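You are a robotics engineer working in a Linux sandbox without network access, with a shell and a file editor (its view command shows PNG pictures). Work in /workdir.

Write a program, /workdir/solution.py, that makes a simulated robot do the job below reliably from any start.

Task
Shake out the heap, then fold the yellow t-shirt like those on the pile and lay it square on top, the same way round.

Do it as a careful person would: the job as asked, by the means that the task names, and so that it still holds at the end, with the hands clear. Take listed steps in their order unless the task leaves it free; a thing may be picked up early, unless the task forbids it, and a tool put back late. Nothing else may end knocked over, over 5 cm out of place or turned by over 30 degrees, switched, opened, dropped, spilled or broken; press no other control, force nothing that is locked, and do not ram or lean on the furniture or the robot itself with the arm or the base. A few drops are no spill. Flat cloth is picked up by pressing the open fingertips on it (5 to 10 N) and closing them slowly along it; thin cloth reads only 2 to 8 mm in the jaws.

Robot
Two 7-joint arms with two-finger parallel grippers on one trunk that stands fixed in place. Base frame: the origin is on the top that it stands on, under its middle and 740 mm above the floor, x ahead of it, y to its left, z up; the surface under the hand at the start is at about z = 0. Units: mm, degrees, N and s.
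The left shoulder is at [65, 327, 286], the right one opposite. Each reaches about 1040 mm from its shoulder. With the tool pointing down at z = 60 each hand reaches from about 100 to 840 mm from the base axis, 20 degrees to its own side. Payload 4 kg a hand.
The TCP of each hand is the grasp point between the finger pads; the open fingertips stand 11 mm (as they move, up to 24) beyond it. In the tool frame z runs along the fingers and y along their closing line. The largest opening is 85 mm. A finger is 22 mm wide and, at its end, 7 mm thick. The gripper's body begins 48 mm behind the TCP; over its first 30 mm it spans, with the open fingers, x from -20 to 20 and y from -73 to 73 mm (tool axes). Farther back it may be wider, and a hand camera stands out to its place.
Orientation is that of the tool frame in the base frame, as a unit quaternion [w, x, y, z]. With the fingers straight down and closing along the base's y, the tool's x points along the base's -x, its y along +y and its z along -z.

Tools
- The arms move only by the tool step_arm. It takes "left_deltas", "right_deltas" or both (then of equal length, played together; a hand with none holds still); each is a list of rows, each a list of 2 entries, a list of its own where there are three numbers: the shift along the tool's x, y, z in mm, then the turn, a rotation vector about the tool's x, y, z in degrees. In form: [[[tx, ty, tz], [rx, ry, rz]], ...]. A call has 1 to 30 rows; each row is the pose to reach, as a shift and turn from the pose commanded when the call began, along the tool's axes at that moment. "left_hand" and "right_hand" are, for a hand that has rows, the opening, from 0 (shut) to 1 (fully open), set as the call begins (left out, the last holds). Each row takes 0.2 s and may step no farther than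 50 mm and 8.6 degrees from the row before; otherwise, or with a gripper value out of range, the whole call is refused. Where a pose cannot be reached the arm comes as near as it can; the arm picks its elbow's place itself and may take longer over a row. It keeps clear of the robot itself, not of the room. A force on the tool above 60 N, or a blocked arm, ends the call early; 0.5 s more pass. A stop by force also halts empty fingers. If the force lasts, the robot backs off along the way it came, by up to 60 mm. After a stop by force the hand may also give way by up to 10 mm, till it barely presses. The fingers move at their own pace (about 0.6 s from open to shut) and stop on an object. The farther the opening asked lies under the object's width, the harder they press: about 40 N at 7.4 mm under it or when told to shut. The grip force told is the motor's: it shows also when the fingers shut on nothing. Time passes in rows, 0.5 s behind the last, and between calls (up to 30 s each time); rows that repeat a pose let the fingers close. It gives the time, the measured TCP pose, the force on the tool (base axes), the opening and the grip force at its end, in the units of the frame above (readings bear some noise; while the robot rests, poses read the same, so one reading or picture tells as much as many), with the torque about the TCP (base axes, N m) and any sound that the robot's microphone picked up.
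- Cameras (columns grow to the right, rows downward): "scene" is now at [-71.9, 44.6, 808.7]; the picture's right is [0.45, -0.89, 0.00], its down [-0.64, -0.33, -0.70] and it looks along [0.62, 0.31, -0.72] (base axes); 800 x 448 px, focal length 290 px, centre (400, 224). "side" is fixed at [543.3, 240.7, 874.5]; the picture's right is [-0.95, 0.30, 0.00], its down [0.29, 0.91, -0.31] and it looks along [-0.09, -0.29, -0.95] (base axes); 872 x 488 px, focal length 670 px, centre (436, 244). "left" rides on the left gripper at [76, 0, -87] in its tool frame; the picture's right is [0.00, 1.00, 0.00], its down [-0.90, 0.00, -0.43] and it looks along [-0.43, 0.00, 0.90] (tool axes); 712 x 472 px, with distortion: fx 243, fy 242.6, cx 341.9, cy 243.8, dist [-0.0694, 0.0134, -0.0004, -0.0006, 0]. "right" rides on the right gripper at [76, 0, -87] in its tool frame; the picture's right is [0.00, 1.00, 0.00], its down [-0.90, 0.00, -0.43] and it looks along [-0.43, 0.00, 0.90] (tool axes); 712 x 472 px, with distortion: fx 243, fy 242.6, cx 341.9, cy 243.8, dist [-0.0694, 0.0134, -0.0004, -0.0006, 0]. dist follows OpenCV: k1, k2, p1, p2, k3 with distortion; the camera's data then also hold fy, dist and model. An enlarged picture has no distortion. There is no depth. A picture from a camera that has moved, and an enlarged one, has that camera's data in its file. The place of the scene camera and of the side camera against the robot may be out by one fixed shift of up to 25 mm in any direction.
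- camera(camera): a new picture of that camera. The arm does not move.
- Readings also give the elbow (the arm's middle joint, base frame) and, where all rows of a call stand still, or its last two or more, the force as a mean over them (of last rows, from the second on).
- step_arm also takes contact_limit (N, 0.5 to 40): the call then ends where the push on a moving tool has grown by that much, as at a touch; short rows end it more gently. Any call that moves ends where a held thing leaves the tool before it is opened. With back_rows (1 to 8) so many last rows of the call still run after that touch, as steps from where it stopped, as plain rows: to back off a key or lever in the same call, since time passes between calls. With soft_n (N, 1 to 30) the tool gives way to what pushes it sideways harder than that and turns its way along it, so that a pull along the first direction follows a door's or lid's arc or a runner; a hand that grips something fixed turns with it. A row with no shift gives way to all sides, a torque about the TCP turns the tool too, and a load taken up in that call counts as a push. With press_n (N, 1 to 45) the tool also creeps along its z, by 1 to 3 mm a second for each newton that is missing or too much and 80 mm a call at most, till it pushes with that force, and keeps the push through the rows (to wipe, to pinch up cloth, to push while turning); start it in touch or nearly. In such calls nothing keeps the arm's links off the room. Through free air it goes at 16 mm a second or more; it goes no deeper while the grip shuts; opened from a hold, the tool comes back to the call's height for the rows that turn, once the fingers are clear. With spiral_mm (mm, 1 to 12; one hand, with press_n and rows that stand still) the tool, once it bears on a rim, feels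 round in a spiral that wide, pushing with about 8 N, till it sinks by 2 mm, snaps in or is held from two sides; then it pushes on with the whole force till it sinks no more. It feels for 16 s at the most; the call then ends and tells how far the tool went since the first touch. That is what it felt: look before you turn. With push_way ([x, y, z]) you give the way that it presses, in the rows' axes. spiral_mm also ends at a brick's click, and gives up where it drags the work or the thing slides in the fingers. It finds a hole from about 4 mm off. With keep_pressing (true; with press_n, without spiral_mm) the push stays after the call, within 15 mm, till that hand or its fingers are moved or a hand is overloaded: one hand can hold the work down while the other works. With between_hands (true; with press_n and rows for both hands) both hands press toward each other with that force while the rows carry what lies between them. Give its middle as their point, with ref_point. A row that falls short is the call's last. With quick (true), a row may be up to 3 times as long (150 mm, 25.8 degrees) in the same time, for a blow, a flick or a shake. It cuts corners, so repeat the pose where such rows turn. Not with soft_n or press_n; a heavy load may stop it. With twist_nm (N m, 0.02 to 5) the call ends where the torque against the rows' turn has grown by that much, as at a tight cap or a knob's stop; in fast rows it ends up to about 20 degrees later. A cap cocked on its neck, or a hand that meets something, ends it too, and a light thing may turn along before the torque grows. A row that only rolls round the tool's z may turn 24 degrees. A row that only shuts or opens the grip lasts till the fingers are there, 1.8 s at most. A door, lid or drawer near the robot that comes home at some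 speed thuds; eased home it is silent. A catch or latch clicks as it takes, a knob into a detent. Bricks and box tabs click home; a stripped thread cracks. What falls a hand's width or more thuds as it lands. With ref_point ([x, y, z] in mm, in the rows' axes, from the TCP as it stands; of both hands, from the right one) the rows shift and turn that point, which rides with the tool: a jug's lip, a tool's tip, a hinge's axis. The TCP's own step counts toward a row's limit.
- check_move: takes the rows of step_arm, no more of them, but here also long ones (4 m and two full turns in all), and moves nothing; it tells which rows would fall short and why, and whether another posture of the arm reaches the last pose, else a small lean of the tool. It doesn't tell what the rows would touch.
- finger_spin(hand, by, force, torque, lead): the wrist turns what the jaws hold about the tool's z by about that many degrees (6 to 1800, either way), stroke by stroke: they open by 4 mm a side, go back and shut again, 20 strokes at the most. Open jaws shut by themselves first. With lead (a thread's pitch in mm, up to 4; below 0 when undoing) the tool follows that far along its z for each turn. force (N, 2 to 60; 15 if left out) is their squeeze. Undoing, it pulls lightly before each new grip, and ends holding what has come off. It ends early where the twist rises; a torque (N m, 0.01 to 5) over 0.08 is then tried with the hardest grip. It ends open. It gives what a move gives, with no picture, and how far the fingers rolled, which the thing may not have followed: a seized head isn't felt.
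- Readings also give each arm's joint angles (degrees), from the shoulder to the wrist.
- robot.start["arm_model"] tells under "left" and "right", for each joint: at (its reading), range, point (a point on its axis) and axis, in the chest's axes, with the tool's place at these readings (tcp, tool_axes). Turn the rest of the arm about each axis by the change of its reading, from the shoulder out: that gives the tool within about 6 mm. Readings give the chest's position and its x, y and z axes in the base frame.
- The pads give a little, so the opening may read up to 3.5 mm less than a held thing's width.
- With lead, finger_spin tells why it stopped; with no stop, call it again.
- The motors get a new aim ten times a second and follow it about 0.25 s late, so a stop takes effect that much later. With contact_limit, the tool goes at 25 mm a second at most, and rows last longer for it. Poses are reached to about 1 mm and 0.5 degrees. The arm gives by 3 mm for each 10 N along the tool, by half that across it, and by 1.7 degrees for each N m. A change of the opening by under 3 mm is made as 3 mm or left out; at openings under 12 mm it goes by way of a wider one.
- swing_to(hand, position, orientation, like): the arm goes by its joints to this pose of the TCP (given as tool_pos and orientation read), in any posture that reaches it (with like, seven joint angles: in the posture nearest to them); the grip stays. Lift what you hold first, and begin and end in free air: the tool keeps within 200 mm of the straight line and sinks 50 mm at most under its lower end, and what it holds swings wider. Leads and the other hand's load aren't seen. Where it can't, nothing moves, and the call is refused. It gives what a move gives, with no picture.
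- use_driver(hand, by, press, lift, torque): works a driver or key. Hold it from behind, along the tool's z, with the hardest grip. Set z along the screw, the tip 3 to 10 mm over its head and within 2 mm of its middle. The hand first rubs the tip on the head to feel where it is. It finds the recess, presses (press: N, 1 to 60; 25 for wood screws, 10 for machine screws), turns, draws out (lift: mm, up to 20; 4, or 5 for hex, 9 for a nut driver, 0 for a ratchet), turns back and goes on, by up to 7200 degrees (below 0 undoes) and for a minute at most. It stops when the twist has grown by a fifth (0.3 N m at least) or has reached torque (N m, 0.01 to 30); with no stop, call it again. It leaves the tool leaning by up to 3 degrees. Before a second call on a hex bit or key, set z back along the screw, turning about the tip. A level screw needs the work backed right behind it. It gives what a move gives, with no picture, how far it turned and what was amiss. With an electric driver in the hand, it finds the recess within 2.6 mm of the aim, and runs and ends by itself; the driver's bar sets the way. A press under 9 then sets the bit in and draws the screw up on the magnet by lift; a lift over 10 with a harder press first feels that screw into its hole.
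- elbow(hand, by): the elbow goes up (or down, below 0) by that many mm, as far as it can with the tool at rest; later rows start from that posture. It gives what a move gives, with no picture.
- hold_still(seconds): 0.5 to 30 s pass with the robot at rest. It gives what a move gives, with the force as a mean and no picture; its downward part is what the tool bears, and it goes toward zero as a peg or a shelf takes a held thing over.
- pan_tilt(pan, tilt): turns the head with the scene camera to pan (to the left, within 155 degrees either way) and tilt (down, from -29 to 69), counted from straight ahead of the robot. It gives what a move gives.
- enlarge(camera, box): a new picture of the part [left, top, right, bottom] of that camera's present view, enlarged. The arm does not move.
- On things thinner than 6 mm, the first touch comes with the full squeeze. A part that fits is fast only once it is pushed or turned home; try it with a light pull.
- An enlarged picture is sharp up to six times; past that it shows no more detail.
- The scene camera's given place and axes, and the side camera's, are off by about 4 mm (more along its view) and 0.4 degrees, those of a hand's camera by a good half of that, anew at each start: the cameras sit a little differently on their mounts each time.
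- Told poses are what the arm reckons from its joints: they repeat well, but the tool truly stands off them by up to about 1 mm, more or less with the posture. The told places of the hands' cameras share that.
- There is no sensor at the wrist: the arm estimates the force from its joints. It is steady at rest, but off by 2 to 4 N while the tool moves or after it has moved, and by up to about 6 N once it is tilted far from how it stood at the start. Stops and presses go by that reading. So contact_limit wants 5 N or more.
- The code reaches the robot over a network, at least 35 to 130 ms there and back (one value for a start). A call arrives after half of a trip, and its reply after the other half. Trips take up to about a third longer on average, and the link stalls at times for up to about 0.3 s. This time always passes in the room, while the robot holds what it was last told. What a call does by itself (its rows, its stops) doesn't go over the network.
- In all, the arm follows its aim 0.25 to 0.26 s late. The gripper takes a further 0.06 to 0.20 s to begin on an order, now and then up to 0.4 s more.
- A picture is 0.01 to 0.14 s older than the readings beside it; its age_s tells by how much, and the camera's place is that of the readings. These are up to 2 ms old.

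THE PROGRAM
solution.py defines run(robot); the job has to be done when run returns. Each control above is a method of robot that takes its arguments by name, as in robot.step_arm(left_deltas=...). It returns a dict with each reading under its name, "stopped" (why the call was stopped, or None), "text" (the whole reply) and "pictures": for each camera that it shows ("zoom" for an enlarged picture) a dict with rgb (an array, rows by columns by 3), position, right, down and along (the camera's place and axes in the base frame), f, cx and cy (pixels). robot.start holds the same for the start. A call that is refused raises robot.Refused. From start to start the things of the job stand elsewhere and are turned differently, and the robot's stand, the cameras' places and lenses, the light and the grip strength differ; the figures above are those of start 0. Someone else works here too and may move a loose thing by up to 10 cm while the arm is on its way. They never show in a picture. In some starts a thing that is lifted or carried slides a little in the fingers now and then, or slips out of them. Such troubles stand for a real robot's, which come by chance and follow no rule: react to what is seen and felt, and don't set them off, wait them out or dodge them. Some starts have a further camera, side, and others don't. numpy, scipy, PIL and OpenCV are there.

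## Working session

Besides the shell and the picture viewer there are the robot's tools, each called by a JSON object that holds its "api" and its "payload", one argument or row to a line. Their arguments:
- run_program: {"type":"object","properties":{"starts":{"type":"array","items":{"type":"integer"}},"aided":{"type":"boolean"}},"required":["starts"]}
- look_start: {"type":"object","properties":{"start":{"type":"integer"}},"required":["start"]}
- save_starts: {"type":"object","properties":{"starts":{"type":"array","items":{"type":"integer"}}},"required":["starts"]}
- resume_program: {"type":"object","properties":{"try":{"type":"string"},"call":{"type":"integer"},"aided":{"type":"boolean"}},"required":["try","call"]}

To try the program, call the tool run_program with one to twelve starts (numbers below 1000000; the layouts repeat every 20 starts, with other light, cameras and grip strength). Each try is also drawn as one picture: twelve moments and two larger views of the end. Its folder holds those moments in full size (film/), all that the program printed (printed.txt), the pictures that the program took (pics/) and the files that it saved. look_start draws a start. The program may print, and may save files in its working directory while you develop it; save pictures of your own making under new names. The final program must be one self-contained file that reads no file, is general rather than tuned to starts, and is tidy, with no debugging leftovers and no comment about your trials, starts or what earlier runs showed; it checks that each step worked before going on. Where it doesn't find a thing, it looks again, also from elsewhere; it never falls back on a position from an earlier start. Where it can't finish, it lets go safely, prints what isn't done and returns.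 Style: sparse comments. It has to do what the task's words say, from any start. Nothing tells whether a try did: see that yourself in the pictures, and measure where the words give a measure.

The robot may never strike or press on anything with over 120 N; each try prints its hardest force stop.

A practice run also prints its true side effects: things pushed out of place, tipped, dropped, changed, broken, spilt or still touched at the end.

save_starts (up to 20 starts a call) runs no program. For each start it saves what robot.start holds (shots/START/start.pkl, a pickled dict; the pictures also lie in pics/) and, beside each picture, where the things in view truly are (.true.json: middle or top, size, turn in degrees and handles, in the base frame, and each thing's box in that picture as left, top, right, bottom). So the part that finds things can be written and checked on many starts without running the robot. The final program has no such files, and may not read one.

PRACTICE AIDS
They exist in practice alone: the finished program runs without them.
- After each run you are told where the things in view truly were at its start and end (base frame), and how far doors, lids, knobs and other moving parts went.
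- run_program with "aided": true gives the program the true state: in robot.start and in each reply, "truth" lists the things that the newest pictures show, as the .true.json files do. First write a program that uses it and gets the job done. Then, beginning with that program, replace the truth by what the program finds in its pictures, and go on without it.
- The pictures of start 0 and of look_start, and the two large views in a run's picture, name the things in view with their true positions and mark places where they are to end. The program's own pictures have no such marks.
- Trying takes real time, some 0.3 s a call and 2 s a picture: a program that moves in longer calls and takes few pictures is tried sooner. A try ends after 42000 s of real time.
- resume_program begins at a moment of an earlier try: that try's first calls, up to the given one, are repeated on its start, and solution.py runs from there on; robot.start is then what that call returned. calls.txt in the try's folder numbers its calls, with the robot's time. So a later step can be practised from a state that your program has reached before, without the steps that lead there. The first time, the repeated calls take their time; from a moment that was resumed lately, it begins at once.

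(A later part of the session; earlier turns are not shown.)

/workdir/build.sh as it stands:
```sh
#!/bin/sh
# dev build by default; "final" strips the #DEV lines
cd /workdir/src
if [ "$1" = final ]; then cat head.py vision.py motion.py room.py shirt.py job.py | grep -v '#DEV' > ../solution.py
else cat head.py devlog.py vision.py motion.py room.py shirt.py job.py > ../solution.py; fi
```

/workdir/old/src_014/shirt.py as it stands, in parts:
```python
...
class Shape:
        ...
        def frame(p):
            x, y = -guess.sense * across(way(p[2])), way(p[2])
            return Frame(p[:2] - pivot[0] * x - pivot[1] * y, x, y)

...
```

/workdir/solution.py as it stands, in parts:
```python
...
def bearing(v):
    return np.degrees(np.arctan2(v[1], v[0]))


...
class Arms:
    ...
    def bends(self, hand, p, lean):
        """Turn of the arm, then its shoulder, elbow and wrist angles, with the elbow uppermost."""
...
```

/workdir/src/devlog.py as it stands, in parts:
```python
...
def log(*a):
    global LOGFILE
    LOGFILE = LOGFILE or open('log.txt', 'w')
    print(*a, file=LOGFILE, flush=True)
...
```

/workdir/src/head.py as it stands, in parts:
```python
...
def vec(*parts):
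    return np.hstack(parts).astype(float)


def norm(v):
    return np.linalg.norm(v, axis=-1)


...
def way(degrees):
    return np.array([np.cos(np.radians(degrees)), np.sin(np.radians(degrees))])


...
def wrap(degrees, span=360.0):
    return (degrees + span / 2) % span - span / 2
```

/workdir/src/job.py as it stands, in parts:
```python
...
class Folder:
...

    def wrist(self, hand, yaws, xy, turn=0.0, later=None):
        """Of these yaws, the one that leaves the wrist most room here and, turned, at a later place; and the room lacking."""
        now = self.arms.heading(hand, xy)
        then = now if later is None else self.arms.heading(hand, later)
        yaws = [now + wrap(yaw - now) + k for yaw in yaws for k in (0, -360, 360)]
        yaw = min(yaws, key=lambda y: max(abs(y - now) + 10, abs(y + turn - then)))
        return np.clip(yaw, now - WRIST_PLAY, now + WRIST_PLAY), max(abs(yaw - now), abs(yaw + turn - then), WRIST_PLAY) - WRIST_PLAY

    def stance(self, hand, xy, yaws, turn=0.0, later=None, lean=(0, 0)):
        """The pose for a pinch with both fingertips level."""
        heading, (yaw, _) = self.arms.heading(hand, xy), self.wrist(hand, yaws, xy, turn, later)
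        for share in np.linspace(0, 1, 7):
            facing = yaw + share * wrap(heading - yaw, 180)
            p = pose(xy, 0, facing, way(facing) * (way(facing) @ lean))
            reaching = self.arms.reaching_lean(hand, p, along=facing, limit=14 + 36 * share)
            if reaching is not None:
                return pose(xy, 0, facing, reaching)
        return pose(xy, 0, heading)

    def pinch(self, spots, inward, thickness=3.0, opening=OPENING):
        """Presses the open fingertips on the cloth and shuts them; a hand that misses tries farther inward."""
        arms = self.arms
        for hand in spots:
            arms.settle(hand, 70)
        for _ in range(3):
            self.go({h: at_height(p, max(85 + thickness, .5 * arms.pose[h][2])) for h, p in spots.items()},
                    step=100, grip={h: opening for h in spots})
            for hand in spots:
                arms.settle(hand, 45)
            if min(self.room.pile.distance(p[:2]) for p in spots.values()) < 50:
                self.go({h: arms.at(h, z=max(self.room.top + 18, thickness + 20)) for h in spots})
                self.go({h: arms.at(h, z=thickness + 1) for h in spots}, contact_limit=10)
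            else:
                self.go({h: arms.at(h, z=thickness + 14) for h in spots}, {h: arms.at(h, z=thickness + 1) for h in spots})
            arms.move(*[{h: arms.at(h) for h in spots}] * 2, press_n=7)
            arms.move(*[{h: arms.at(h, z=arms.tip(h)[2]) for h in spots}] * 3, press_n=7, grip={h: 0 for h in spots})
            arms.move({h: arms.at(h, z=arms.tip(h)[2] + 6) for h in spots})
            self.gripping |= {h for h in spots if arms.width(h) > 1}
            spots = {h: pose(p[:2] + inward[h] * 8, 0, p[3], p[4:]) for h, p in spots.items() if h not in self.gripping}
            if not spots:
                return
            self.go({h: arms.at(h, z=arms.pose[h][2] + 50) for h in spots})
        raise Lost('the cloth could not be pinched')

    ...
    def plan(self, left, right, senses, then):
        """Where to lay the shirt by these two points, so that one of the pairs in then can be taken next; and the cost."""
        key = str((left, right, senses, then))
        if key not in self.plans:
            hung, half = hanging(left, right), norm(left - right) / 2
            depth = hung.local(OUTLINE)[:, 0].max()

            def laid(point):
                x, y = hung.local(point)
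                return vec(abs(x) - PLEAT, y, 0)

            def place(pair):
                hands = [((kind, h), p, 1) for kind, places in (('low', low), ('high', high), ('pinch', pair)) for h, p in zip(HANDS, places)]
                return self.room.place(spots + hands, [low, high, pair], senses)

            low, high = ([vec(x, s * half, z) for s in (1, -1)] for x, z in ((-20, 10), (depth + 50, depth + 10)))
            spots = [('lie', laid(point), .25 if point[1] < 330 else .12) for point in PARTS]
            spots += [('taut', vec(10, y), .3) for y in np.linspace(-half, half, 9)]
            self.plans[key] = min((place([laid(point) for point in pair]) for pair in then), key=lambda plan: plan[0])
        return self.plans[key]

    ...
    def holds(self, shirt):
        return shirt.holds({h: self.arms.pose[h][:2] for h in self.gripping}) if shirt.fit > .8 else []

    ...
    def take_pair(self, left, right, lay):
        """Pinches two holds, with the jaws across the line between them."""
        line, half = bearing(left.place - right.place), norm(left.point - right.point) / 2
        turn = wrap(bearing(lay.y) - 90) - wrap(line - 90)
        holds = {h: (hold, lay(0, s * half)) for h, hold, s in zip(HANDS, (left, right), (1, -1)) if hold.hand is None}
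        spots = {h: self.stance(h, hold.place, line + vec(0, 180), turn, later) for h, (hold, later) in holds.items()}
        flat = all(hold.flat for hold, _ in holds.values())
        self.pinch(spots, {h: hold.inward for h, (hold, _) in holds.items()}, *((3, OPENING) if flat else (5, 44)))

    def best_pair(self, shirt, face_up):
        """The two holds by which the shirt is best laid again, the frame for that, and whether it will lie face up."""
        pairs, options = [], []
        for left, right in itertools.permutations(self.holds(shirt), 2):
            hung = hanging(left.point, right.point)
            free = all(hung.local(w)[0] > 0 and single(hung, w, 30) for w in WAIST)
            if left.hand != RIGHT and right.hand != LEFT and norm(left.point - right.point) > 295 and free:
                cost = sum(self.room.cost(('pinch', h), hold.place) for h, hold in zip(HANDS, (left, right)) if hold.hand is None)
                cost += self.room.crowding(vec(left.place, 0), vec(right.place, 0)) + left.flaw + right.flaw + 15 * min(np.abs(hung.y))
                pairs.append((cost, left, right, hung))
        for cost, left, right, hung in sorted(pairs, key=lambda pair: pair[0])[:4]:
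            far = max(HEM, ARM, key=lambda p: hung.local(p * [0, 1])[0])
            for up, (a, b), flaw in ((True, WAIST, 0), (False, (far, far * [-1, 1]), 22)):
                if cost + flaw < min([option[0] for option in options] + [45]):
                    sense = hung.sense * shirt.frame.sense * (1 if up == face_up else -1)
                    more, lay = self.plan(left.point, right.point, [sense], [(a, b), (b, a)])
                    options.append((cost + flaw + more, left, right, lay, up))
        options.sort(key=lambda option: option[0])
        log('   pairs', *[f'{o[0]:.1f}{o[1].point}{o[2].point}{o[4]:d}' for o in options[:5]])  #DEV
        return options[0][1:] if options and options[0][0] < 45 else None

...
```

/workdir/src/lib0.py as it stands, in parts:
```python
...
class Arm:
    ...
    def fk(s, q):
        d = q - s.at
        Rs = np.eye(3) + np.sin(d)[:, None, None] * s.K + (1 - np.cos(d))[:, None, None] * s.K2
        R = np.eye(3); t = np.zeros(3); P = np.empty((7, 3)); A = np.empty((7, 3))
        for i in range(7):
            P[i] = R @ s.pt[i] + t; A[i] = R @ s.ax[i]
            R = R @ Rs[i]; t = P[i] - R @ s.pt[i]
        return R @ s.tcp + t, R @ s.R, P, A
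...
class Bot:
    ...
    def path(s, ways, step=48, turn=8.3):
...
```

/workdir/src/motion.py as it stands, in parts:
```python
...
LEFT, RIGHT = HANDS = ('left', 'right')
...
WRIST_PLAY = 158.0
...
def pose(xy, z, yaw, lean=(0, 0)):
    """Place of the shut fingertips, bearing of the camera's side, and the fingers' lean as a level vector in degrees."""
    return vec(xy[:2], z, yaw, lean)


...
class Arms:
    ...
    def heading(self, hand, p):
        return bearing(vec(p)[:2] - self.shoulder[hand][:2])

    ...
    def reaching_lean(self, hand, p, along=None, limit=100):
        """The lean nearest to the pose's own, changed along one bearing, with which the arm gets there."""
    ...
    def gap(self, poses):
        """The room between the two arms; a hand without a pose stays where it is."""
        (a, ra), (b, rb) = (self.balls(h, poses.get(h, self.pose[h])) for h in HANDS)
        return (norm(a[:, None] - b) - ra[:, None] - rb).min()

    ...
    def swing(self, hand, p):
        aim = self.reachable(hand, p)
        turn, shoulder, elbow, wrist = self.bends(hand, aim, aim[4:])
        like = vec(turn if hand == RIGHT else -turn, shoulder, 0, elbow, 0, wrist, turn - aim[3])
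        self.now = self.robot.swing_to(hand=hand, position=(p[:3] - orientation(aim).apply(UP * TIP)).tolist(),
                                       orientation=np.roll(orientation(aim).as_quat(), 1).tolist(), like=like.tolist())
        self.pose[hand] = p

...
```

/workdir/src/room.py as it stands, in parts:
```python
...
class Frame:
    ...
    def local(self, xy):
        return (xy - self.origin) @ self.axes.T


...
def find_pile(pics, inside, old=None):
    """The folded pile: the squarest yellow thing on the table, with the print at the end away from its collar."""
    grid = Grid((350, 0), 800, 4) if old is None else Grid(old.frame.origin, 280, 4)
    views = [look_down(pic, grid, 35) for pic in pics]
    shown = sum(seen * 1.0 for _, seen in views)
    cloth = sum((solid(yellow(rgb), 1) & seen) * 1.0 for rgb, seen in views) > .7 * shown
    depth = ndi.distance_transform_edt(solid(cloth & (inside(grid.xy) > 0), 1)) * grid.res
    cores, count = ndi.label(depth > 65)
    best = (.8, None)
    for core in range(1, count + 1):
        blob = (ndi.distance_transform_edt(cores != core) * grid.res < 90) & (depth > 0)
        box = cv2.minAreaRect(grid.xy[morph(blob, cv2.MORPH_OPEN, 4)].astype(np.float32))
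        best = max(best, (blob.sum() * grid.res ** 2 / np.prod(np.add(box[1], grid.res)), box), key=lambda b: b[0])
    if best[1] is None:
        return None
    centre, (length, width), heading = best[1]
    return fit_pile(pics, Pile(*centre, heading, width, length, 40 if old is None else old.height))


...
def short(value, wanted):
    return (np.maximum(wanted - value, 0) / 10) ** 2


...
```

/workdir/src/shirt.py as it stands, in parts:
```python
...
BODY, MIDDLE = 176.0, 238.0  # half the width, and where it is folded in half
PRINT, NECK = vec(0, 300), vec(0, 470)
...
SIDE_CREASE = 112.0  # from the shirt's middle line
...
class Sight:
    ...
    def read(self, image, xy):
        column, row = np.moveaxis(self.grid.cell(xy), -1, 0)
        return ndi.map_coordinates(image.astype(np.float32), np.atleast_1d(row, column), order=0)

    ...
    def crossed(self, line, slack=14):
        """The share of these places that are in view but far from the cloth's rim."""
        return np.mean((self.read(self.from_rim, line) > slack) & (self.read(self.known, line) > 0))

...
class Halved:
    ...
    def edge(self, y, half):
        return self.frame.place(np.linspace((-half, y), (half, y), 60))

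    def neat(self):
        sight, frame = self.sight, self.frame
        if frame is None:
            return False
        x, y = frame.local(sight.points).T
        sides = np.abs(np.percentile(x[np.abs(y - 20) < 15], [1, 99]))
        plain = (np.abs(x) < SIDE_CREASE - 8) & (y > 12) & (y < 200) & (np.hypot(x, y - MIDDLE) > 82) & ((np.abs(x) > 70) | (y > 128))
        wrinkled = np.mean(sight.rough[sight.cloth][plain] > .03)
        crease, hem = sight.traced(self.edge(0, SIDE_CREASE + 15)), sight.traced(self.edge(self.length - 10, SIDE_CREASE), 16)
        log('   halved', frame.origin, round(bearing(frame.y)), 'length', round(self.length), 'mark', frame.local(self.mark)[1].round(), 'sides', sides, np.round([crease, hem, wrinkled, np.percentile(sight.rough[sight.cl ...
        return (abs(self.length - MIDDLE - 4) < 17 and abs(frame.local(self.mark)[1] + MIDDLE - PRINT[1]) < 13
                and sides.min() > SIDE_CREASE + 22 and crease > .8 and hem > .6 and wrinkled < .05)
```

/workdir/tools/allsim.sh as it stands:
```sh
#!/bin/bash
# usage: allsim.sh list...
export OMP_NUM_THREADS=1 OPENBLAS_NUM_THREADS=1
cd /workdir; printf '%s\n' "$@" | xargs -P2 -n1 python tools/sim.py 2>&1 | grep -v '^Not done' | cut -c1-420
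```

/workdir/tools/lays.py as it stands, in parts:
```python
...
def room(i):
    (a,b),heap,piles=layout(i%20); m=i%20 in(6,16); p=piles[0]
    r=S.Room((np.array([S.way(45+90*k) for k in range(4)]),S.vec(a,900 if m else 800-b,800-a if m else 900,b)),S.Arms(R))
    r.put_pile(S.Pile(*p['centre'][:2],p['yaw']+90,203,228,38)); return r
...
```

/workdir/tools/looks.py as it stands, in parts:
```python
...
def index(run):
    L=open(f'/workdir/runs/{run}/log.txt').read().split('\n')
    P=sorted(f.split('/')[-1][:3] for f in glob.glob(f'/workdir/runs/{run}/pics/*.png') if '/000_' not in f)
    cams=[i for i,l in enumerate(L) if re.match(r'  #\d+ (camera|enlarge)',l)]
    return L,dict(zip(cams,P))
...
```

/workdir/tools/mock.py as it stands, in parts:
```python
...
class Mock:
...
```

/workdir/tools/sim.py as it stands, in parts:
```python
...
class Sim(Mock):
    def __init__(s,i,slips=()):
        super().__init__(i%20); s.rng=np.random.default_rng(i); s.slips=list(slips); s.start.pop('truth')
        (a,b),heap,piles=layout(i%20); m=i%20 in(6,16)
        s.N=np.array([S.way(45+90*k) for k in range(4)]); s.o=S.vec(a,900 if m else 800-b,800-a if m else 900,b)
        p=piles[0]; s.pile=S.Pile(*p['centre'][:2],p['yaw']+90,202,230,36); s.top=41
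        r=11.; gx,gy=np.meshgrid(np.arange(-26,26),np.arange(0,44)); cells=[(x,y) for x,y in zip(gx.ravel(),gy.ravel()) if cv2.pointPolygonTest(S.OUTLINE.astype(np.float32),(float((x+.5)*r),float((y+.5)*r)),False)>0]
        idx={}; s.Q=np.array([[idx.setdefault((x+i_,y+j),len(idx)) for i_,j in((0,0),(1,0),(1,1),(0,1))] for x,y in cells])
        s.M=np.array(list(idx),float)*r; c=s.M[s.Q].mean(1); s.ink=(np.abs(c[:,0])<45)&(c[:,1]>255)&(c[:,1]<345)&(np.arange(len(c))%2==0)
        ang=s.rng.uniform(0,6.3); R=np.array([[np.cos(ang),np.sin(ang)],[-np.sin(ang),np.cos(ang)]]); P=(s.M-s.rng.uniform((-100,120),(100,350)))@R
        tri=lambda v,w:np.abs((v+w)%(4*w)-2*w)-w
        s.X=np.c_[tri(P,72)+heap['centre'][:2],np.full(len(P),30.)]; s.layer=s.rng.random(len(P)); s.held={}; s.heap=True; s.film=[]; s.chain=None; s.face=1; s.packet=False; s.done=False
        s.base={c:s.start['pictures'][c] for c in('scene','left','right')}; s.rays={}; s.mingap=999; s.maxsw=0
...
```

```bash
cd /workdir && python - <<'EOF'
p='tools/sim.py'; t=open(p).read()
t=t.replace("s.X=np.c_[tri(P,72)+heap['centre'][:2],np.full(len(P),30.)]","Z=tri(P,95); Z*=(np.abs(Z).max(1)/(S.norm(Z)+1e-6)*(.85+.25*np.sin(3*np.arctan2(Z[:,1],Z[:,0]))))[:,None]; s.X=np.c_[Z+heap['centre'][:2],np.full(len(P),30.)]")
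open(p,'w').write(t)

p='src/job.py'; t=open(p).read()
old=t[t.index("    def wrist(self"):t.index("    def pinch(self")]
new='''    def wrist(self, hand, yaws, xy, turn=0.0, later=None):
        """Of these yaws, the one that leaves the wrist most room here and, turned, at a later place; and its largest twist."""
        now = self.arms.heading(hand, xy)
        then = now if later is None else self.arms.heading(hand, later)
        yaws = [now + wrap(yaw - now) + k for yaw in yaws for k in (0, -360, 360)]
        twist, yaw = min((max(abs(y - now) + 10, abs(y + turn - then)), y) for y in yaws)
        return np.clip(yaw, now - WRIST_PLAY, now + WRIST_PLAY), twist

    def stance(self, hand, xy, yaws, turn=0.0, later=None, lean=(0, 0)):
        """The pose for a pinch with both fingertips level."""
        heading, (yaw, _) = self.arms.heading(hand, xy), self.wrist(hand, yaws, xy, turn, later)
        for share in np.linspace(0, 1, 7):
            facing = yaw + share * wrap(heading - yaw, 180)
            p = pose(xy, 0, facing, way(facing) * (way(facing) @ lean))
            reaching = self.arms.reaching_lean(hand, p, along=facing, limit=14 + 36 * share)
            if reaching is not None:
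                return pose(xy, 0, facing, reaching)
        return pose(xy, 0, heading)

'''
t=t.replace(old,new)
old=t[t.index("        spots = {h: self.stance(h, hold.place, line + vec(0, 180)"):t.index("        flat = all(hold.flat for hold, _ in holds.values())")]
new='''        options = []
        for yaws in itertools.product((line, line + 180), repeat=len(holds)):
            choice = [(h, hold.place, [yaw], turn, later) for (h, (hold, later)), yaw in zip(holds.items(), yaws)]
            spots = {h: self.stance(h, *rest) for h, *rest in choice}
            twists = vec(*[self.wrist(h, yaw, xy, *rest)[1] for h, xy, yaw, *rest in choice])
            options.append((twists.sum() / 100 + short(-twists, -WRIST_PLAY).sum() / 4 + short(self.arms.gap(spots), 35), spots))
        spots = min(options, key=lambda option: option[0])[1]
'''
t=t.replace(old,new)
open(p,'w').write(t)

p='src/room.py'; t=open(p).read()
t=t.replace("""        best = max(best, (blob.sum() * grid.res ** 2 / np.prod(np.add(box[1], grid.res)), box), key=lambda b: b[0])
""","""        if min(box[1]) > 165:
            best = max(best, (blob.sum() * grid.res ** 2 / np.prod(np.add(box[1], grid.res)), box), key=lambda b: b[0])
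""")
open(p,'w').write(t)
EOF
./build.sh && tools/allsim.sh $(seq 0 19)
```

```text
1 DONE t 135 cpu 10 gap 48 sw 56 [] [(131, '\nleft fast 19')]
0 DONE t 161 cpu 12 gap 51 sw 118 [] [(128, '\nleft fast 21')]
2 DONE t 159 cpu 11 gap 51 sw 41 [] []
3 DONE t 236 cpu 16 gap 46 sw 75 [] [(131, '\nleft fast 23'), (136, '\nleft fast 20'), (146, '\nleft fast 21'), (234, '\nleft fast 20')]
4 DONE t 200 cpu 13 gap 50 sw 48 [] []
5 DONE t 194 cpu 12 gap 42 sw 120 [] [(181, '\nleft fast 19'), (188, '\nleft fast 52'), (190, '\nrow 2 close: arms 377 mast -8'), (192, '\nrow 0 close: arms 348 mast -15\nleft fast 27')]
7 DONE t 163 cpu 12 gap 51 sw 59 [] []
6 DONE t 289 cpu 20 gap 47 sw 70 [] [(55, '\nright fast 21')]
8 DONE t 162 cpu 12 gap 30 sw 169 [] [(149, '\nleft fast 32'), (161, '\nleft fast 20')]
9 DONE t 165 cpu 11 gap 51 sw 63 [] []
11 DONE t 164 cpu 11 gap 51 sw 51 [] []
10 DONE t 205 cpu 13 gap 51 sw 50 [] []
12 DONE t 169 cpu 11 gap 40 sw 40 [] []
13 DONE t 169 cpu 11 gap 51 sw 51 [] []
14 DONE t 161 cpu 12 gap 30 sw 109 [] [(149, '\nrow 6 close: arms 40 mast -6'), (156, '\nleft fast 32'), (160, '\nleft fast 41')]
15 no t 262 cpu 15 gap 26 sw 62 ['LOST the cloth slipped out'] [(30, '\nright fast 18'), (177, '\nTORN 61')]
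16 DONE t 169 cpu 12 gap 69 sw 58 [] []
like differs [-25.  28. -89. 118.  32.  60. 166.] [40.73304563443606, 4.016957839375912, 0.0, 119.47298914228175, 0.0, 51.98933393535091, 155.86841546691284]
like differs [-26. -27.  -7. 139.   3.  59.  -9.] [-10.926265277916578, -26.384521257464225, 0.0, 138.86302536181805, 0.0, 60.160696275867615, 15.853362189161086]
17 DONE t 302 cpu 18 gap 35 sw 168 ['LOST a hand did not get there'] [(149, '\nright short row 12 by 19 q [ -10.   49. -133.   83.   47.  115.  173.]'), (150, '\nright short row 0 by 4 q [  13.   61. -144.   98.   51.  115.  173.]'), (153, '\nright short row 0 by 28 q [   3.   62. -150.  105.   45.  115.  173.]'), (300, '\nleft fast 30')]
18 DONE t 187 cpu 13 gap 51 sw 53 [] []
19 no t 254 cpu 16 gap 64 sw 62 [] []
```

```bash
cd /workdir && for i in 19 15 6; do echo == $i; grep -v '^  #' /tmp/m$i/log.txt | grep -v 'sight\|neck\|  ink\|mock miss' | cut -c1-200; done; grep '^  #' /tmp/m17/log.txt | awk -F't=' '{split($2,a," "); if (a[1]>125 && a[1]<155) print}' | cut -c1-260
```

```text
== 19
pile [286. 560.] 123 [199. 226.] 40 table [814. 456. 440. 332.] 45.0
felt [286. 560.  41.] [0. 0. 0.]
      mock grip left [-54. 155.] 1 face 1.0
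plan tail left right 0.0 [190.  50.] 40
      mock grip right [252. 360.] 1 face 1.0
plan tail right left 0.4 [450. 300.] -125
      mock grip left [-161.   20.] 1 face 1.0
plan ends right 0.6 [270. 160.] -15 1.0
span 502
shirt fit 0.98 [153.  19.] [-213.  382.] up True [200. 387.] [245. 361.] [-213.  382.]right
   waist False [0.0, 0.0, 1.0, 0.0, 0.0, 0.72, 0.29]
   pairs 4.1[200. 387.][-213.  382.]1 6.6[245. 361.][-213.  382.]1
      mock grip left [-198.  385.] 9 face 1.0
span 445
shirt fit 0.96 [200. 387.] [-213.  382.] up True [-155.   21.] [155.  75.] [-155.   75.]
   waist True [0.0, 0.0, 0.96, 1.0, 0.0, 0.0, 1.0]
   halve 0.0 9.6 11.0
      mock grip left [-143.  242.] 6 face 1.0
      mock grip right [143. 242.] 6 face 1.0
span 280
pile now [286. 562.] 122.7 [205. 234.] 26.0
   halved [323.  12.] 70 length 243 mark 55.0 sides [173. 130.] [0.967, 1.0, 0.0, -0.0]
   pairs 18.8[155.  21.][-155.   21.]1
      mock grip left [-154.   22.] 6 face -1.0
      mock grip right [154.  22.] 9 face -1.0
span 310
shirt fit 0.98 [155.  21.] [-155.   21.] up True [200. 387.] [245. 361.] [155.  75.] [-155.   75.] [135. 421.] [-155.   21.]e
   waist True [0.0, 0.0, 1.0, 1.0, 0.0, 0.0, 0.44]
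   halve 0.0 10.1 11.9
      mock grip left [-143.  242.] 8 face 1.0
      mock grip right [143. 242.] 8 face 1.0
span 280
pile now [286. 562.] 122.8 [205. 233.] 26.0
   halved [323.  12.] 70 length 243 mark 55.0 sides [173. 130.] [0.983, 1.0, 0.0, -0.0]
   pairs 19.3[155.  21.][-155.   21.]1
      mock grip left [-154.   22.] 9 face -1.0
      mock grip right [154.  22.] 9 face -1.0
span 310
shirt fit 0.98 [155.  21.] [-155.   21.] up True [200. 387.] [245. 361.] [155.  75.] [-155.   75.] [135. 421.]
   waist True [0.0, 0.0, 1.0, 1.0, 0.0, 0.0, 0.11]
   pairs 12.9[155.  75.][-155.   75.]1
      mock grip left [-154.   77.] 12 face 1.0
      mock grip right [154.  77.] 12 face 1.0
span 310
== 15
pile [308. 315.] 127 [201. 229.] 36.0 table [664. 272. 448. 530.] 45.0
felt [308. 315.  41.] [0. 0. 0.]
      mock grip right [-48.  65.] 1 face -1.0
plan tail right right 0.0 [ 160. -180.] 30
      mock grip right [135. 418.] 1 face 1.0
plan tail right left 0.0 [630. 120.] -155
      mock grip left [-161.   20.] 1 face 1.0
plan ends right 0.6 [ 300. -110.] 10 1.0
span 473
shirt fit 0.97 [159.  37.] [-141.  421.] up True [135. 421.] [155.  21.]e [-141.  421.]right
   waist False [0.0, 0.0, 0.0, 0.0, 1.0, 1.0, 0.28]
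   pairs
plan tail right left 0.0 [630. 120.] -155
      mock grip left [-161.   20.] 1 face 1.0
plan ends left 1.8 [ 250. -160.] 15 1.0
span 473
shirt fit 0.97 [159.  37.] [-117.  430.] up False [-155.   21.] [135. 421.] [159.  37.]left
   pairs 3.8[159.  37.][-155.   21.]1
      mock grip right [-253.  352.] 7 face 1.0
span 359
shirt fit 0.99 [159.  61.] [243. 367.] up False [-155.   21.] [-155.   75.] [135. 421.] [155.  21.]e [245. 361.]e
   pairs 14.1[-155.   21.][155.  21.]1
      mock grip left [154.  22.] 12 face -1.0
      mock grip right [-176.    0.] 4 face 1.0
span 382
LOST the cloth slipped out
plan tail right left 1.2 [630. 120.] -155
      mock grip left [252. 360.] 1 face 1.0
plan ends left 2.2 [ 270. -130.] 10 1.0
span 513
shirt fit 0.98 [219. 379.] [-159.   19.] up False [-200.  387.] [135. 421.] [-135.  421.] [219. 379.]left [-155.   21.]e
   pairs 2.6[219. 379.][-200.  387.]1
      mock grip right [-198.  385.] 9 face -1.0
span 472
== 6
pile [ 583. -187.] 55 [201. 229.] 36.0 table [526. 436. 274. 766.] 45.0
felt [ 582. -187.   41.] [0. 0. 0.]
      mock grip right [27. 76.] 1 face 1.0
plan tail right right 0.0 [ 150. -140.] 45
      mock grip right [-135.  418.] 1 face 1.0
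plan tail right left 0.0 [290.  70.] -90
      mock grip left [161.  20.] 1 face 1.0
plan ends right 0.7 [250. 160.] -15 1.0
span 474
shirt fit 0.96 [159.  37.] [-141.  421.] up False [-245.  361.] [135. 421.] [155.  21.]e [-141.  421.]right
   pairs 17.6[135. 421.][-245.  361.]1
      mock grip left [132. 418.] 8 face -1.0
      mock grip right [-242.  363.] 10 face 1.0
span 203
shirt fit 0.98 [135. 421.] [-245.  361.] up True [-155.   21.] [245. 361.] [155.  75.] [-245.  361.]e
   waist True [0.0, 0.0, 1.0, 0.72, 0.0, 0.0, 0.75]
   halve 0.0 2.0 5.3
      mock grip left [143. 242.] 6 face 1.0
      mock grip right [-143.  242.] 6 face 1.0
span 280
pile now [ 573. -180.] 54.7 [225. 229.] 36.0
   pairs 4.1[200. 387.][-200.  387.]1 8.4[200. 387.][-245.  361.]1
      mock grip left [198. 385.] 8 face 1.0
      mock grip right [-198.  385.] 12 face 1.0
span 400
shirt fit 0.96 [200. 387.] [-200.  387.] up True [-155.   21.] [155.  75.] [-155.   75.] [245. 361.]e [-245.  361.]e
   waist True [0.0, 0.0, 1.0, 0.02, 0.0, 0.32, 0.73]
   halve 0.1 2.6 6.1
      mock grip left [143. 242.] 6 face 1.0
      mock grip right [-143.  242.] 9 face 1.0
span 280
pile now [ 583. -187.] 54.9 [202. 229.] 36.0
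   halved [520. -86.] 125 length 242 mark 55.0 sides [173. 175.] [0.633, 1.0, 0.0, -0.0]
   pairs 18.6[155.  21.][-155.   21.]1 41.1[-155.   21.][-245.  361.]1
      mock grip left [154.  22.] 9 face -1.0
      mock grip right [-154.   22.] 9 face -1.0
span 310
shirt fit 0.97 [155.  21.] [-155.   21.] up True [200. 387.] [-200.  387.] [245. 361.] [-245.  361.] [-155.   75.] [135. 421.] [-135.  421.] [-155.   21.]e
   waist True [0.0, 0.0, 0.4, 0.16, 0.0, 0.0, 1.0]
   pairs 5.6[200. 387.][-200.  387.]1 8.6[245. 361.][-200.  387.]1 9.1[200. 387.][-245.  361.]1 10.5[245. 361.][-245.  361.]1
      mock grip left [198. 385.] 6 face 1.0
      mock grip right [-198.  385.] 12 face 1.0
span 400
shirt fit 0.97 [200. 387.] [-200.  387.] up True [-155.   21.] [155.  75.] [-155.   75.] [245. 361.]e [-245.  361.]e
   waist True [0.0, 0.0, 1.0, 0.04, 0.0, 0.32, 0.74]
   halve 0.1 3.0 5.7
      mock grip left [143. 242.] 6 face 1.0
      mock grip right [-143.  242.] 9 face 1.0
span 280
pile now [ 583. -187.] 54.9 [202. 229.] 36.0
   halved [525. -42.] 145 length 242 mark 55.0 sides [173. 174.] [1.0, 1.0, 0.0, -0.0]
   stack 3.4 side 1 gap 29 [301. -23.   0. -35.   4.  -3.] [ 444. -122.    0.  -35.   -4.    3.] | [ 708. -185.  239. -125.   20.  -24.] [ 616. -334.  239. -125.    5.    7.] | [ 549.  -74.   61. -125
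      mock grip left [-110.  440.] 8 face 1.0
      mock grip right [-110.  264.] 12 face 1.0
stack [0. 2.] 0.1 [200. 235.] 54.0 mark [ -1. -62.] out 1
  #81 t=125.6 spread/release 3 L[ 247. -136.  127.] F[0. 0. 0.] w36.0 q[ 80.  37.  19.  92. -13.  53. -27.] R[ 491. -277.  127.] F[0. 0. 0.] w36.0 q[ -7.  32. -19. 103.  12.  49. -48.]  
  #82 t=126.9 measure_pile/view_pile 4 R[ 432. -503.  354.] F[0. 0. 0.] w36.0 q[-40.  14. -20.  82.   5.  84.  -5.]  
  #83 t=128.6 measure_pile/view_pile 6 L[145. 108. 364.] F[0. 0. 0.] w85.0 q[ 87. -17.  12. 110.   5.  79.  -7.]  
  #85 t=130.1 measure_pile/view_pile 5 L[283. 246. 364.] F[0. 0. 0.] w85.0 q[ 69. -22.  29. 111.  13.  81. -21.]  
  #87 t=131.6 look/view 5 L[395.  80. 424.] F[0. 0. 0.] w85.0 q[74.  6. 42. 82. -5. 82.  5.] R[ 386. -230.  423.] F[0. 0. 0.] w85.0 q[-26.  -5. -38.  90.  -4.  82.   6.]  
  #90 t=135.2 stack/pinch 15 L[381.  39. 224.] F[0. 0. 0.] w38.0 q[ 58.  22.  27.  98. -16.  63.  95.] R[ 292. -115.  224.] F[0. 0. 0.] w38.0 q[ -13.   10.  -60.  118.    9.   52. -166.]  
  #91 t=136.7 settle/raise_elbow elbow L[381.  39. 224.] F[0. 0. 0.] w38.0 q[43. 21.  7. 97. -8. 62. 87.]  
  #92 t=139.7 pinch/settle swing_to R[ 292. -115.  224.] F[0. 0. 0.] w38.0 q[-25.  28. -89. 118.  32.  60. 166.]  
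  #93 t=141.2 stack/pinch 5 L[381.  40.  31.] F[0. 0. 0.] w38.0 q[ 40.  40.   3. 110. -14.  30.  94.] R[ 292. -115.   31.] F[0. 0. 0.] w38.0 q[  9.  41. -44. 134.  72.  27. 132.]  
  #94 t=142.1 stack/pinch 2 L[381.  40.  31.] F[0. 0. 0.] w38.0 q[ 40.  40.   3. 110. -14.  30.  94.] R[ 292. -115.   31.] F[0. 0. 0.] w38.0 q[  9.  41. -44. 134.  72.  27. 132.]  
  #95 t=143.2 stack/pinch 3 L[381.  40.  31.] F[0. 0. 0.] w4.0 q[ 40.  40.   3. 110. -14.  30.  94.] R[ 292. -115.   31.] F[0. 0. 0.] w4.0 q[  9.  41. -44. 134.  72.  27. 132.]  
  #96 t=143.9 stack/pinch 1 L[381.  39.  37.] F[0. 0. 0.] w4.0 q[ 41.  39.   3. 110. -14.  32.  93.] R[ 292. -115.   37.] F[0. 0. 0.] w4.0 q[  8.  40. -46. 134.  70.  28. 134.]  
  #97 t=149.3 advance/stack 24 L[114. 123. 453.] F[0. 0. 0.] w4.0 q[ 45. -19. -21.  94.  -3.  97. -29.] R[174.  -9. 401.] F[0. 0. 0.] w4.0 q[  20.   60. -141.   95.   55.  115.  173.]  NOTE ['right short row 12 by 19 q [ -10.   49. -133.   83.   47.  115.  173
  #98 t=150.0 work/recover 1 R[174.  -9. 401.] F[0. 0. 0.] w45.0 q[  20.   60. -141.   95.   55.  115.  173.]  
  #99 t=150.9 work/recover 2 L[ 85. 187. 453.] F[0. 0. 0.] w4.0 q[ 46. -29. -16.  98.  -4. 102. -25.] R[196. -74. 397.] F[0. 0. 0.] w45.0 q[   8.   61. -147.  101.   48.  115.  173.]  NOTE ['right short row 0 by 4 q [  13.   61. -144.   98.   51.  115.  173.]'
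  #100 t=153.4 work/recover 10 R[ 192. -393.  238.] F[0. 0. 0.] w45.0 q[ -14.   62. -168.  143.    4.  115.  173.]  NOTE ['right short row 0 by 28 q [   3.   62. -150.  105.   45.  115.  173.]']
```

```bash
cd /workdir && python - <<'EOF'
import sys; sys.path[:0]=['/workdir','/workdir/tools']
import solution as S, numpy as np
from mock import Mock,Rot
np.set_printoptions(precision=1,suppress=True)
m=Mock(0); A=S.Arms(m)
for h in S.HANDS:
    md=m.start['arm_model'][h]; print(h,'axis7.z',np.dot(md['axis'][6],md['tool_axes'][2]))
    for yaw in (-100,100):
        p=S.pose(S.vec(400,A.shoulder[h][1]+100),100,yaw)
        turn,sh,el,wr=A.bends(h,p,p[4:])
        for sg in (1,-1):
            like=S.vec(turn if h=='right' else -turn,sh,0,el,0,wr,sg*(turn-yaw))
            t,R,_,_=m.A[h].fk(np.radians(like)); print(h,yaw,sg,t,round(S.bearing(R[:,0])))
EOF
grep -h 'swing_to' runs/014_*/log.txt | cut -c1-170 | sed -n '1,30p' | grep -v survey
```

```text
left axis7.z 1.00000058
left -100 1 [400.3 428.7 124. ] -100
left -100 -1 [400.3 428.6 124. ] 133
left 100 1 [400.3 428.6 124. ] 100
left 100 -1 [400.3 428.7 124. ] -67
right axis7.z -1.00000148
right -100 1 [ 399.6 -228.8  124. ] 133
right -100 -1 [ 399.6 -228.7  124. ] -100
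right 100 1 [ 399.6 -228.7  124. ] -67
right 100 -1 [ 399.5 -228.8  124. ] 100
  #35 t=55.2 recover/settle swing_to L[396. -71. 304.] F[-1.  0. -2.] w4.4 q[ 50.  30.   0.  66.  -0.  84. -80.]  
  #143 t=219.5 recover/settle swing_to L[330. 514. 424.] F[-0.  0.  0.] w84.8 q[-31.  -3.   3.  88.   0.  88.  -0.]  NOTE ['stops so far: 1']
  #129 t=216.8 pinch/settle swing_to L[394.  62. 284.] F[ 0. -1. -0.] w85.1 q[40. 13.  2. 96. -1. 65.  1.]  
  #149 t=255.0 pinch/settle swing_to L[471.   9. 424.] F[-0. -1. -1.] w84.8 q[37. 26. -1. 52.  0. 96.  0.]  
  #150 t=268.6 pinch/settle swing_to R[ 250. -341.  127.] F[ 1.  0. -1.] w35.8 q[-132.  -70.  -62.  137.  132.  -93.    4.]  
  #60 t=101.1 pinch/settle swing_to L[210. 437. 172.] F[ 2.  0. -0.] w36.5 q[-34.  -3.   1. 139.   0.  47. -64.]  
  #62 t=109.1 pinch/settle swing_to L[530.  49. 114.] F[ 0.  0. -0.] w44.3 q[ 29.  43.  -3.  80.   2.  57. 136.]  
  #81 t=140.4 pinch/settle swing_to L[371. 227. 424.] F[ 1. -1.  1.] w85.3 q[26. -3.  7. 88.  0. 88. -0.]  
  #142 t=253.6 pinch/settle swing_to L[458. 185. 424.] F[ 2.  1. -2.] w85.3 q[20. 11.  0. 73. -0. 90.  0.]  
  #74 t=136.4 recover/settle swing_to L[320. 481. 404.] F[-1. -1.  0.] w60.3 q[-18.  -2.  12.  91.   0.  91.  -0.]  
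  #77 t=146.1 recover/settle swing_to R[ 320. -480.  404.] F[-1. -0. -1.] w3.6 q[-21.  -2.   9.  91.   0.  91.  -0.]  
  #41 t=67.7 pinch/settle swing_to R[220. -82. 284.] F[ 2. -1.  1.] w85.1 q[ 54.  -4.  -2. 115.  -0.  63.   1.]  
  #59 t=107.0 pinch/settle swing_to R[ 352. -344.  424.] F[0. 1. 1.] w85.1 q[-6. -7. -2. 92. -1. 89.  1.]  
  #79 t=144.6 pinch/settle swing_to L[457. 124. 424.] F[1. 0. 1.] w85.1 q[28. 14.  1. 69. -0. 91.  0.]  
  #112 t=206.3 pinch/settle swing_to L[168. -15. 128.] F[ 0. -1.  1.] w35.5 q[ 71.  22.  -2. 118.   1.  40.  19.]  
  #133 t=235.3 recover/settle swing_to R[ 320. -480.  404.] F[ 1. -1.  1.] w85.1 q[-37.  -2.  -6.  90.  -0.  91.   1.]  
  #153 t=261.7 pinch/settle swing_to R[221. -82. 284.] F[ 2. -1.  0.] w85.1 q[ 50.  -4.  -6. 115.  -1.  63.   1.]  
  #88 t=158.2 pinch/settle swing_to L[439.  35. 284.] F[ 0.  1. -0.] w85.1 q[39. 20.  1. 86. -1. 68.  1.]  
```

View /tmp/m6/film.png

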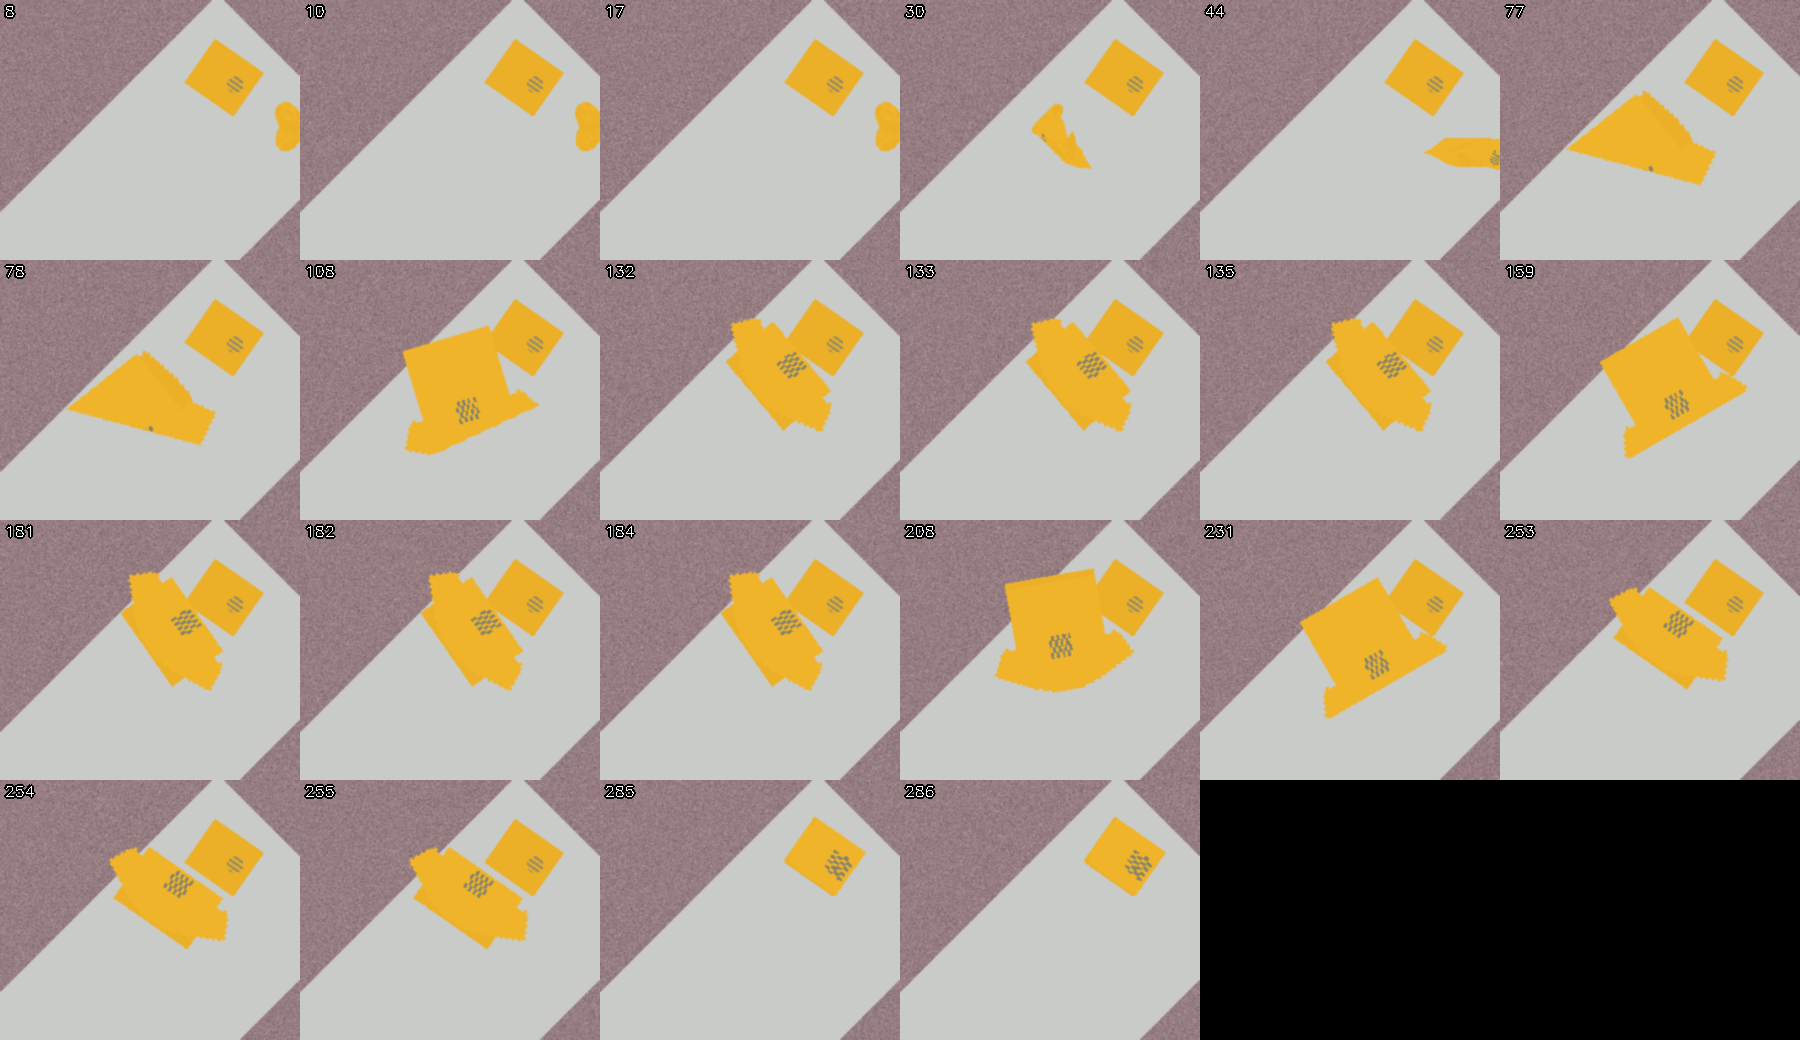

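```bash
cd /workdir && python - <<'EOF'
p='src/motion.py'; t=open(p).read()
t=t.replace("like = vec(turn if hand == RIGHT else -turn, shoulder, 0, elbow, 0, wrist, turn - aim[3])",
"sign = 1 if hand == LEFT else -1\n        like = vec(-sign * turn, shoulder, 0, elbow, 0, wrist, sign * (turn - aim[3]))")
open(p,'w').write(t)
p='src/job.py'; t=open(p).read()
t=t.replace("spots += [('taut', vec(10, y), .3) for y in np.linspace(-half, half, 9)]",
"spots += [('taut', vec(x, y), .3) for x in (-25, 10) for y in np.linspace(-half - 20, half + 20, 9)]")
open(p,'w').write(t)
p='src/shirt.py'; t=open(p).read()
old=t[t.index("        x, y = frame.local(sight.points).T\n        sides"):]
new='''        x, y = frame.local(sight.points).T
        sides = frame.place(np.array([(side * (SIDE_CREASE + 22), y) for side in (1, -1) for y in range(15, 200, 10)]))
        plain = (np.abs(x) < SIDE_CREASE - 8) & (y > 12) & (y < 200) & (np.hypot(x, y - MIDDLE) > 82) & ((np.abs(x) > 70) | (y > 128))
        wrinkled, narrow = np.mean(sight.rough[sight.cloth][plain] > .03), sight.read(sight.bare, sides).mean()
        crease, hem = sight.crossed(self.edge(0, SIDE_CREASE + 15), 9), sight.crossed(self.edge(self.length - 10, SIDE_CREASE), 16)
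        log('   halved', frame.origin, round(bearing(frame.y)), 'length', round(self.length), 'mark', frame.local(self.mark)[1].round(), np.round([narrow, crease, hem, wrinkled, np.percentile(sight.rough[sight.cloth][plain], 98)], 3).tolist())  #DEV
        return (abs(self.length - MIDDLE - 4) < 17 and abs(frame.local(self.mark)[1] + MIDDLE - PRINT[1]) < 13
                and narrow < .1 and crease < .2 and hem < .4 and wrinkled < .05)
'''
t=t.replace(old,new); open(p,'w').write(t)
EOF
./build.sh && tools/allsim.sh 6 16 17 19 9 2 5 8 14 4 26 36 37 39
```

```text
6 DONE t 167 cpu 10 gap 47 sw 70 [] [(55, '\nright fast 21')]
16 DONE t 164 cpu 10 gap 51 sw 84 [] [(129, '\nleft fast 23'), (134, '\nleft fast 25')]
17 DONE t 168 cpu 10 gap 51 sw 114 [] [(156, '\nrow 11 close: arms 75 mast -1'), (157, '\nrow 0 close: arms 69 mast -3'), (158, '\nrow 0 close: arms 69 mast -30'), (160, '\nrow 0 close: arms 220 mast -11'), (166, '\nleft fast 45')]
19 DONE t 171 cpu 10 gap 70 sw 63 [] []
9 DONE t 166 cpu 10 gap 51 sw 48 [] []
2 DONE t 160 cpu 10 gap 51 sw 43 [] []
5 DONE t 161 cpu 10 gap 36 sw 81 [] [(152, '\nleft fast 19'), (157, '\nleft fast 26')]
8 DONE t 167 cpu 10 gap 30 sw 95 [] [(162, '\nleft fast 34\nrow 7 close: arms 272 mast -4'), (164, '\nrow 1 close: arms 384 mast -2'), (166, '\nleft fast 25')]
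14 DONE t 167 cpu 10 gap 51 sw 114 [] [(155, '\nrow 10 close: arms 76 mast -1'), (156, '\nrow 0 close: arms 69 mast -7'), (157, '\nrow 0 close: arms 68 mast -34'), (159, '\nrow 0 close: arms 214 mast -4'), (165, '\nleft fast 39')]
4 DONE t 199 cpu 12 gap 50 sw 39 [] []
26 DONE t 165 cpu 10 gap 51 sw 67 [] [(55, '\nright fast 22')]
36 DONE t 166 cpu 11 gap 51 sw 84 [] [(130, '\nleft fast 23'), (136, '\nleft fast 25')]
39 DONE t 171 cpu 11 gap 70 sw 61 [] []
37 DONE t 245 cpu 14 gap -12 sw 114 [] [(121, '\nrow 22 close: arms -12 mast 145'), (125, '\nrow 0 close: arms -1 mast 152'), (233, '\nrow 11 close: arms 76 mast -1'), (234, '\nrow 0 close: arms 69 mast -3'), (235, '\nrow 0 close: arms 69 mast -31'), (238, '\nrow 0 close: arms 219 mast -12'), (244, '\nleft fast 44')]
```

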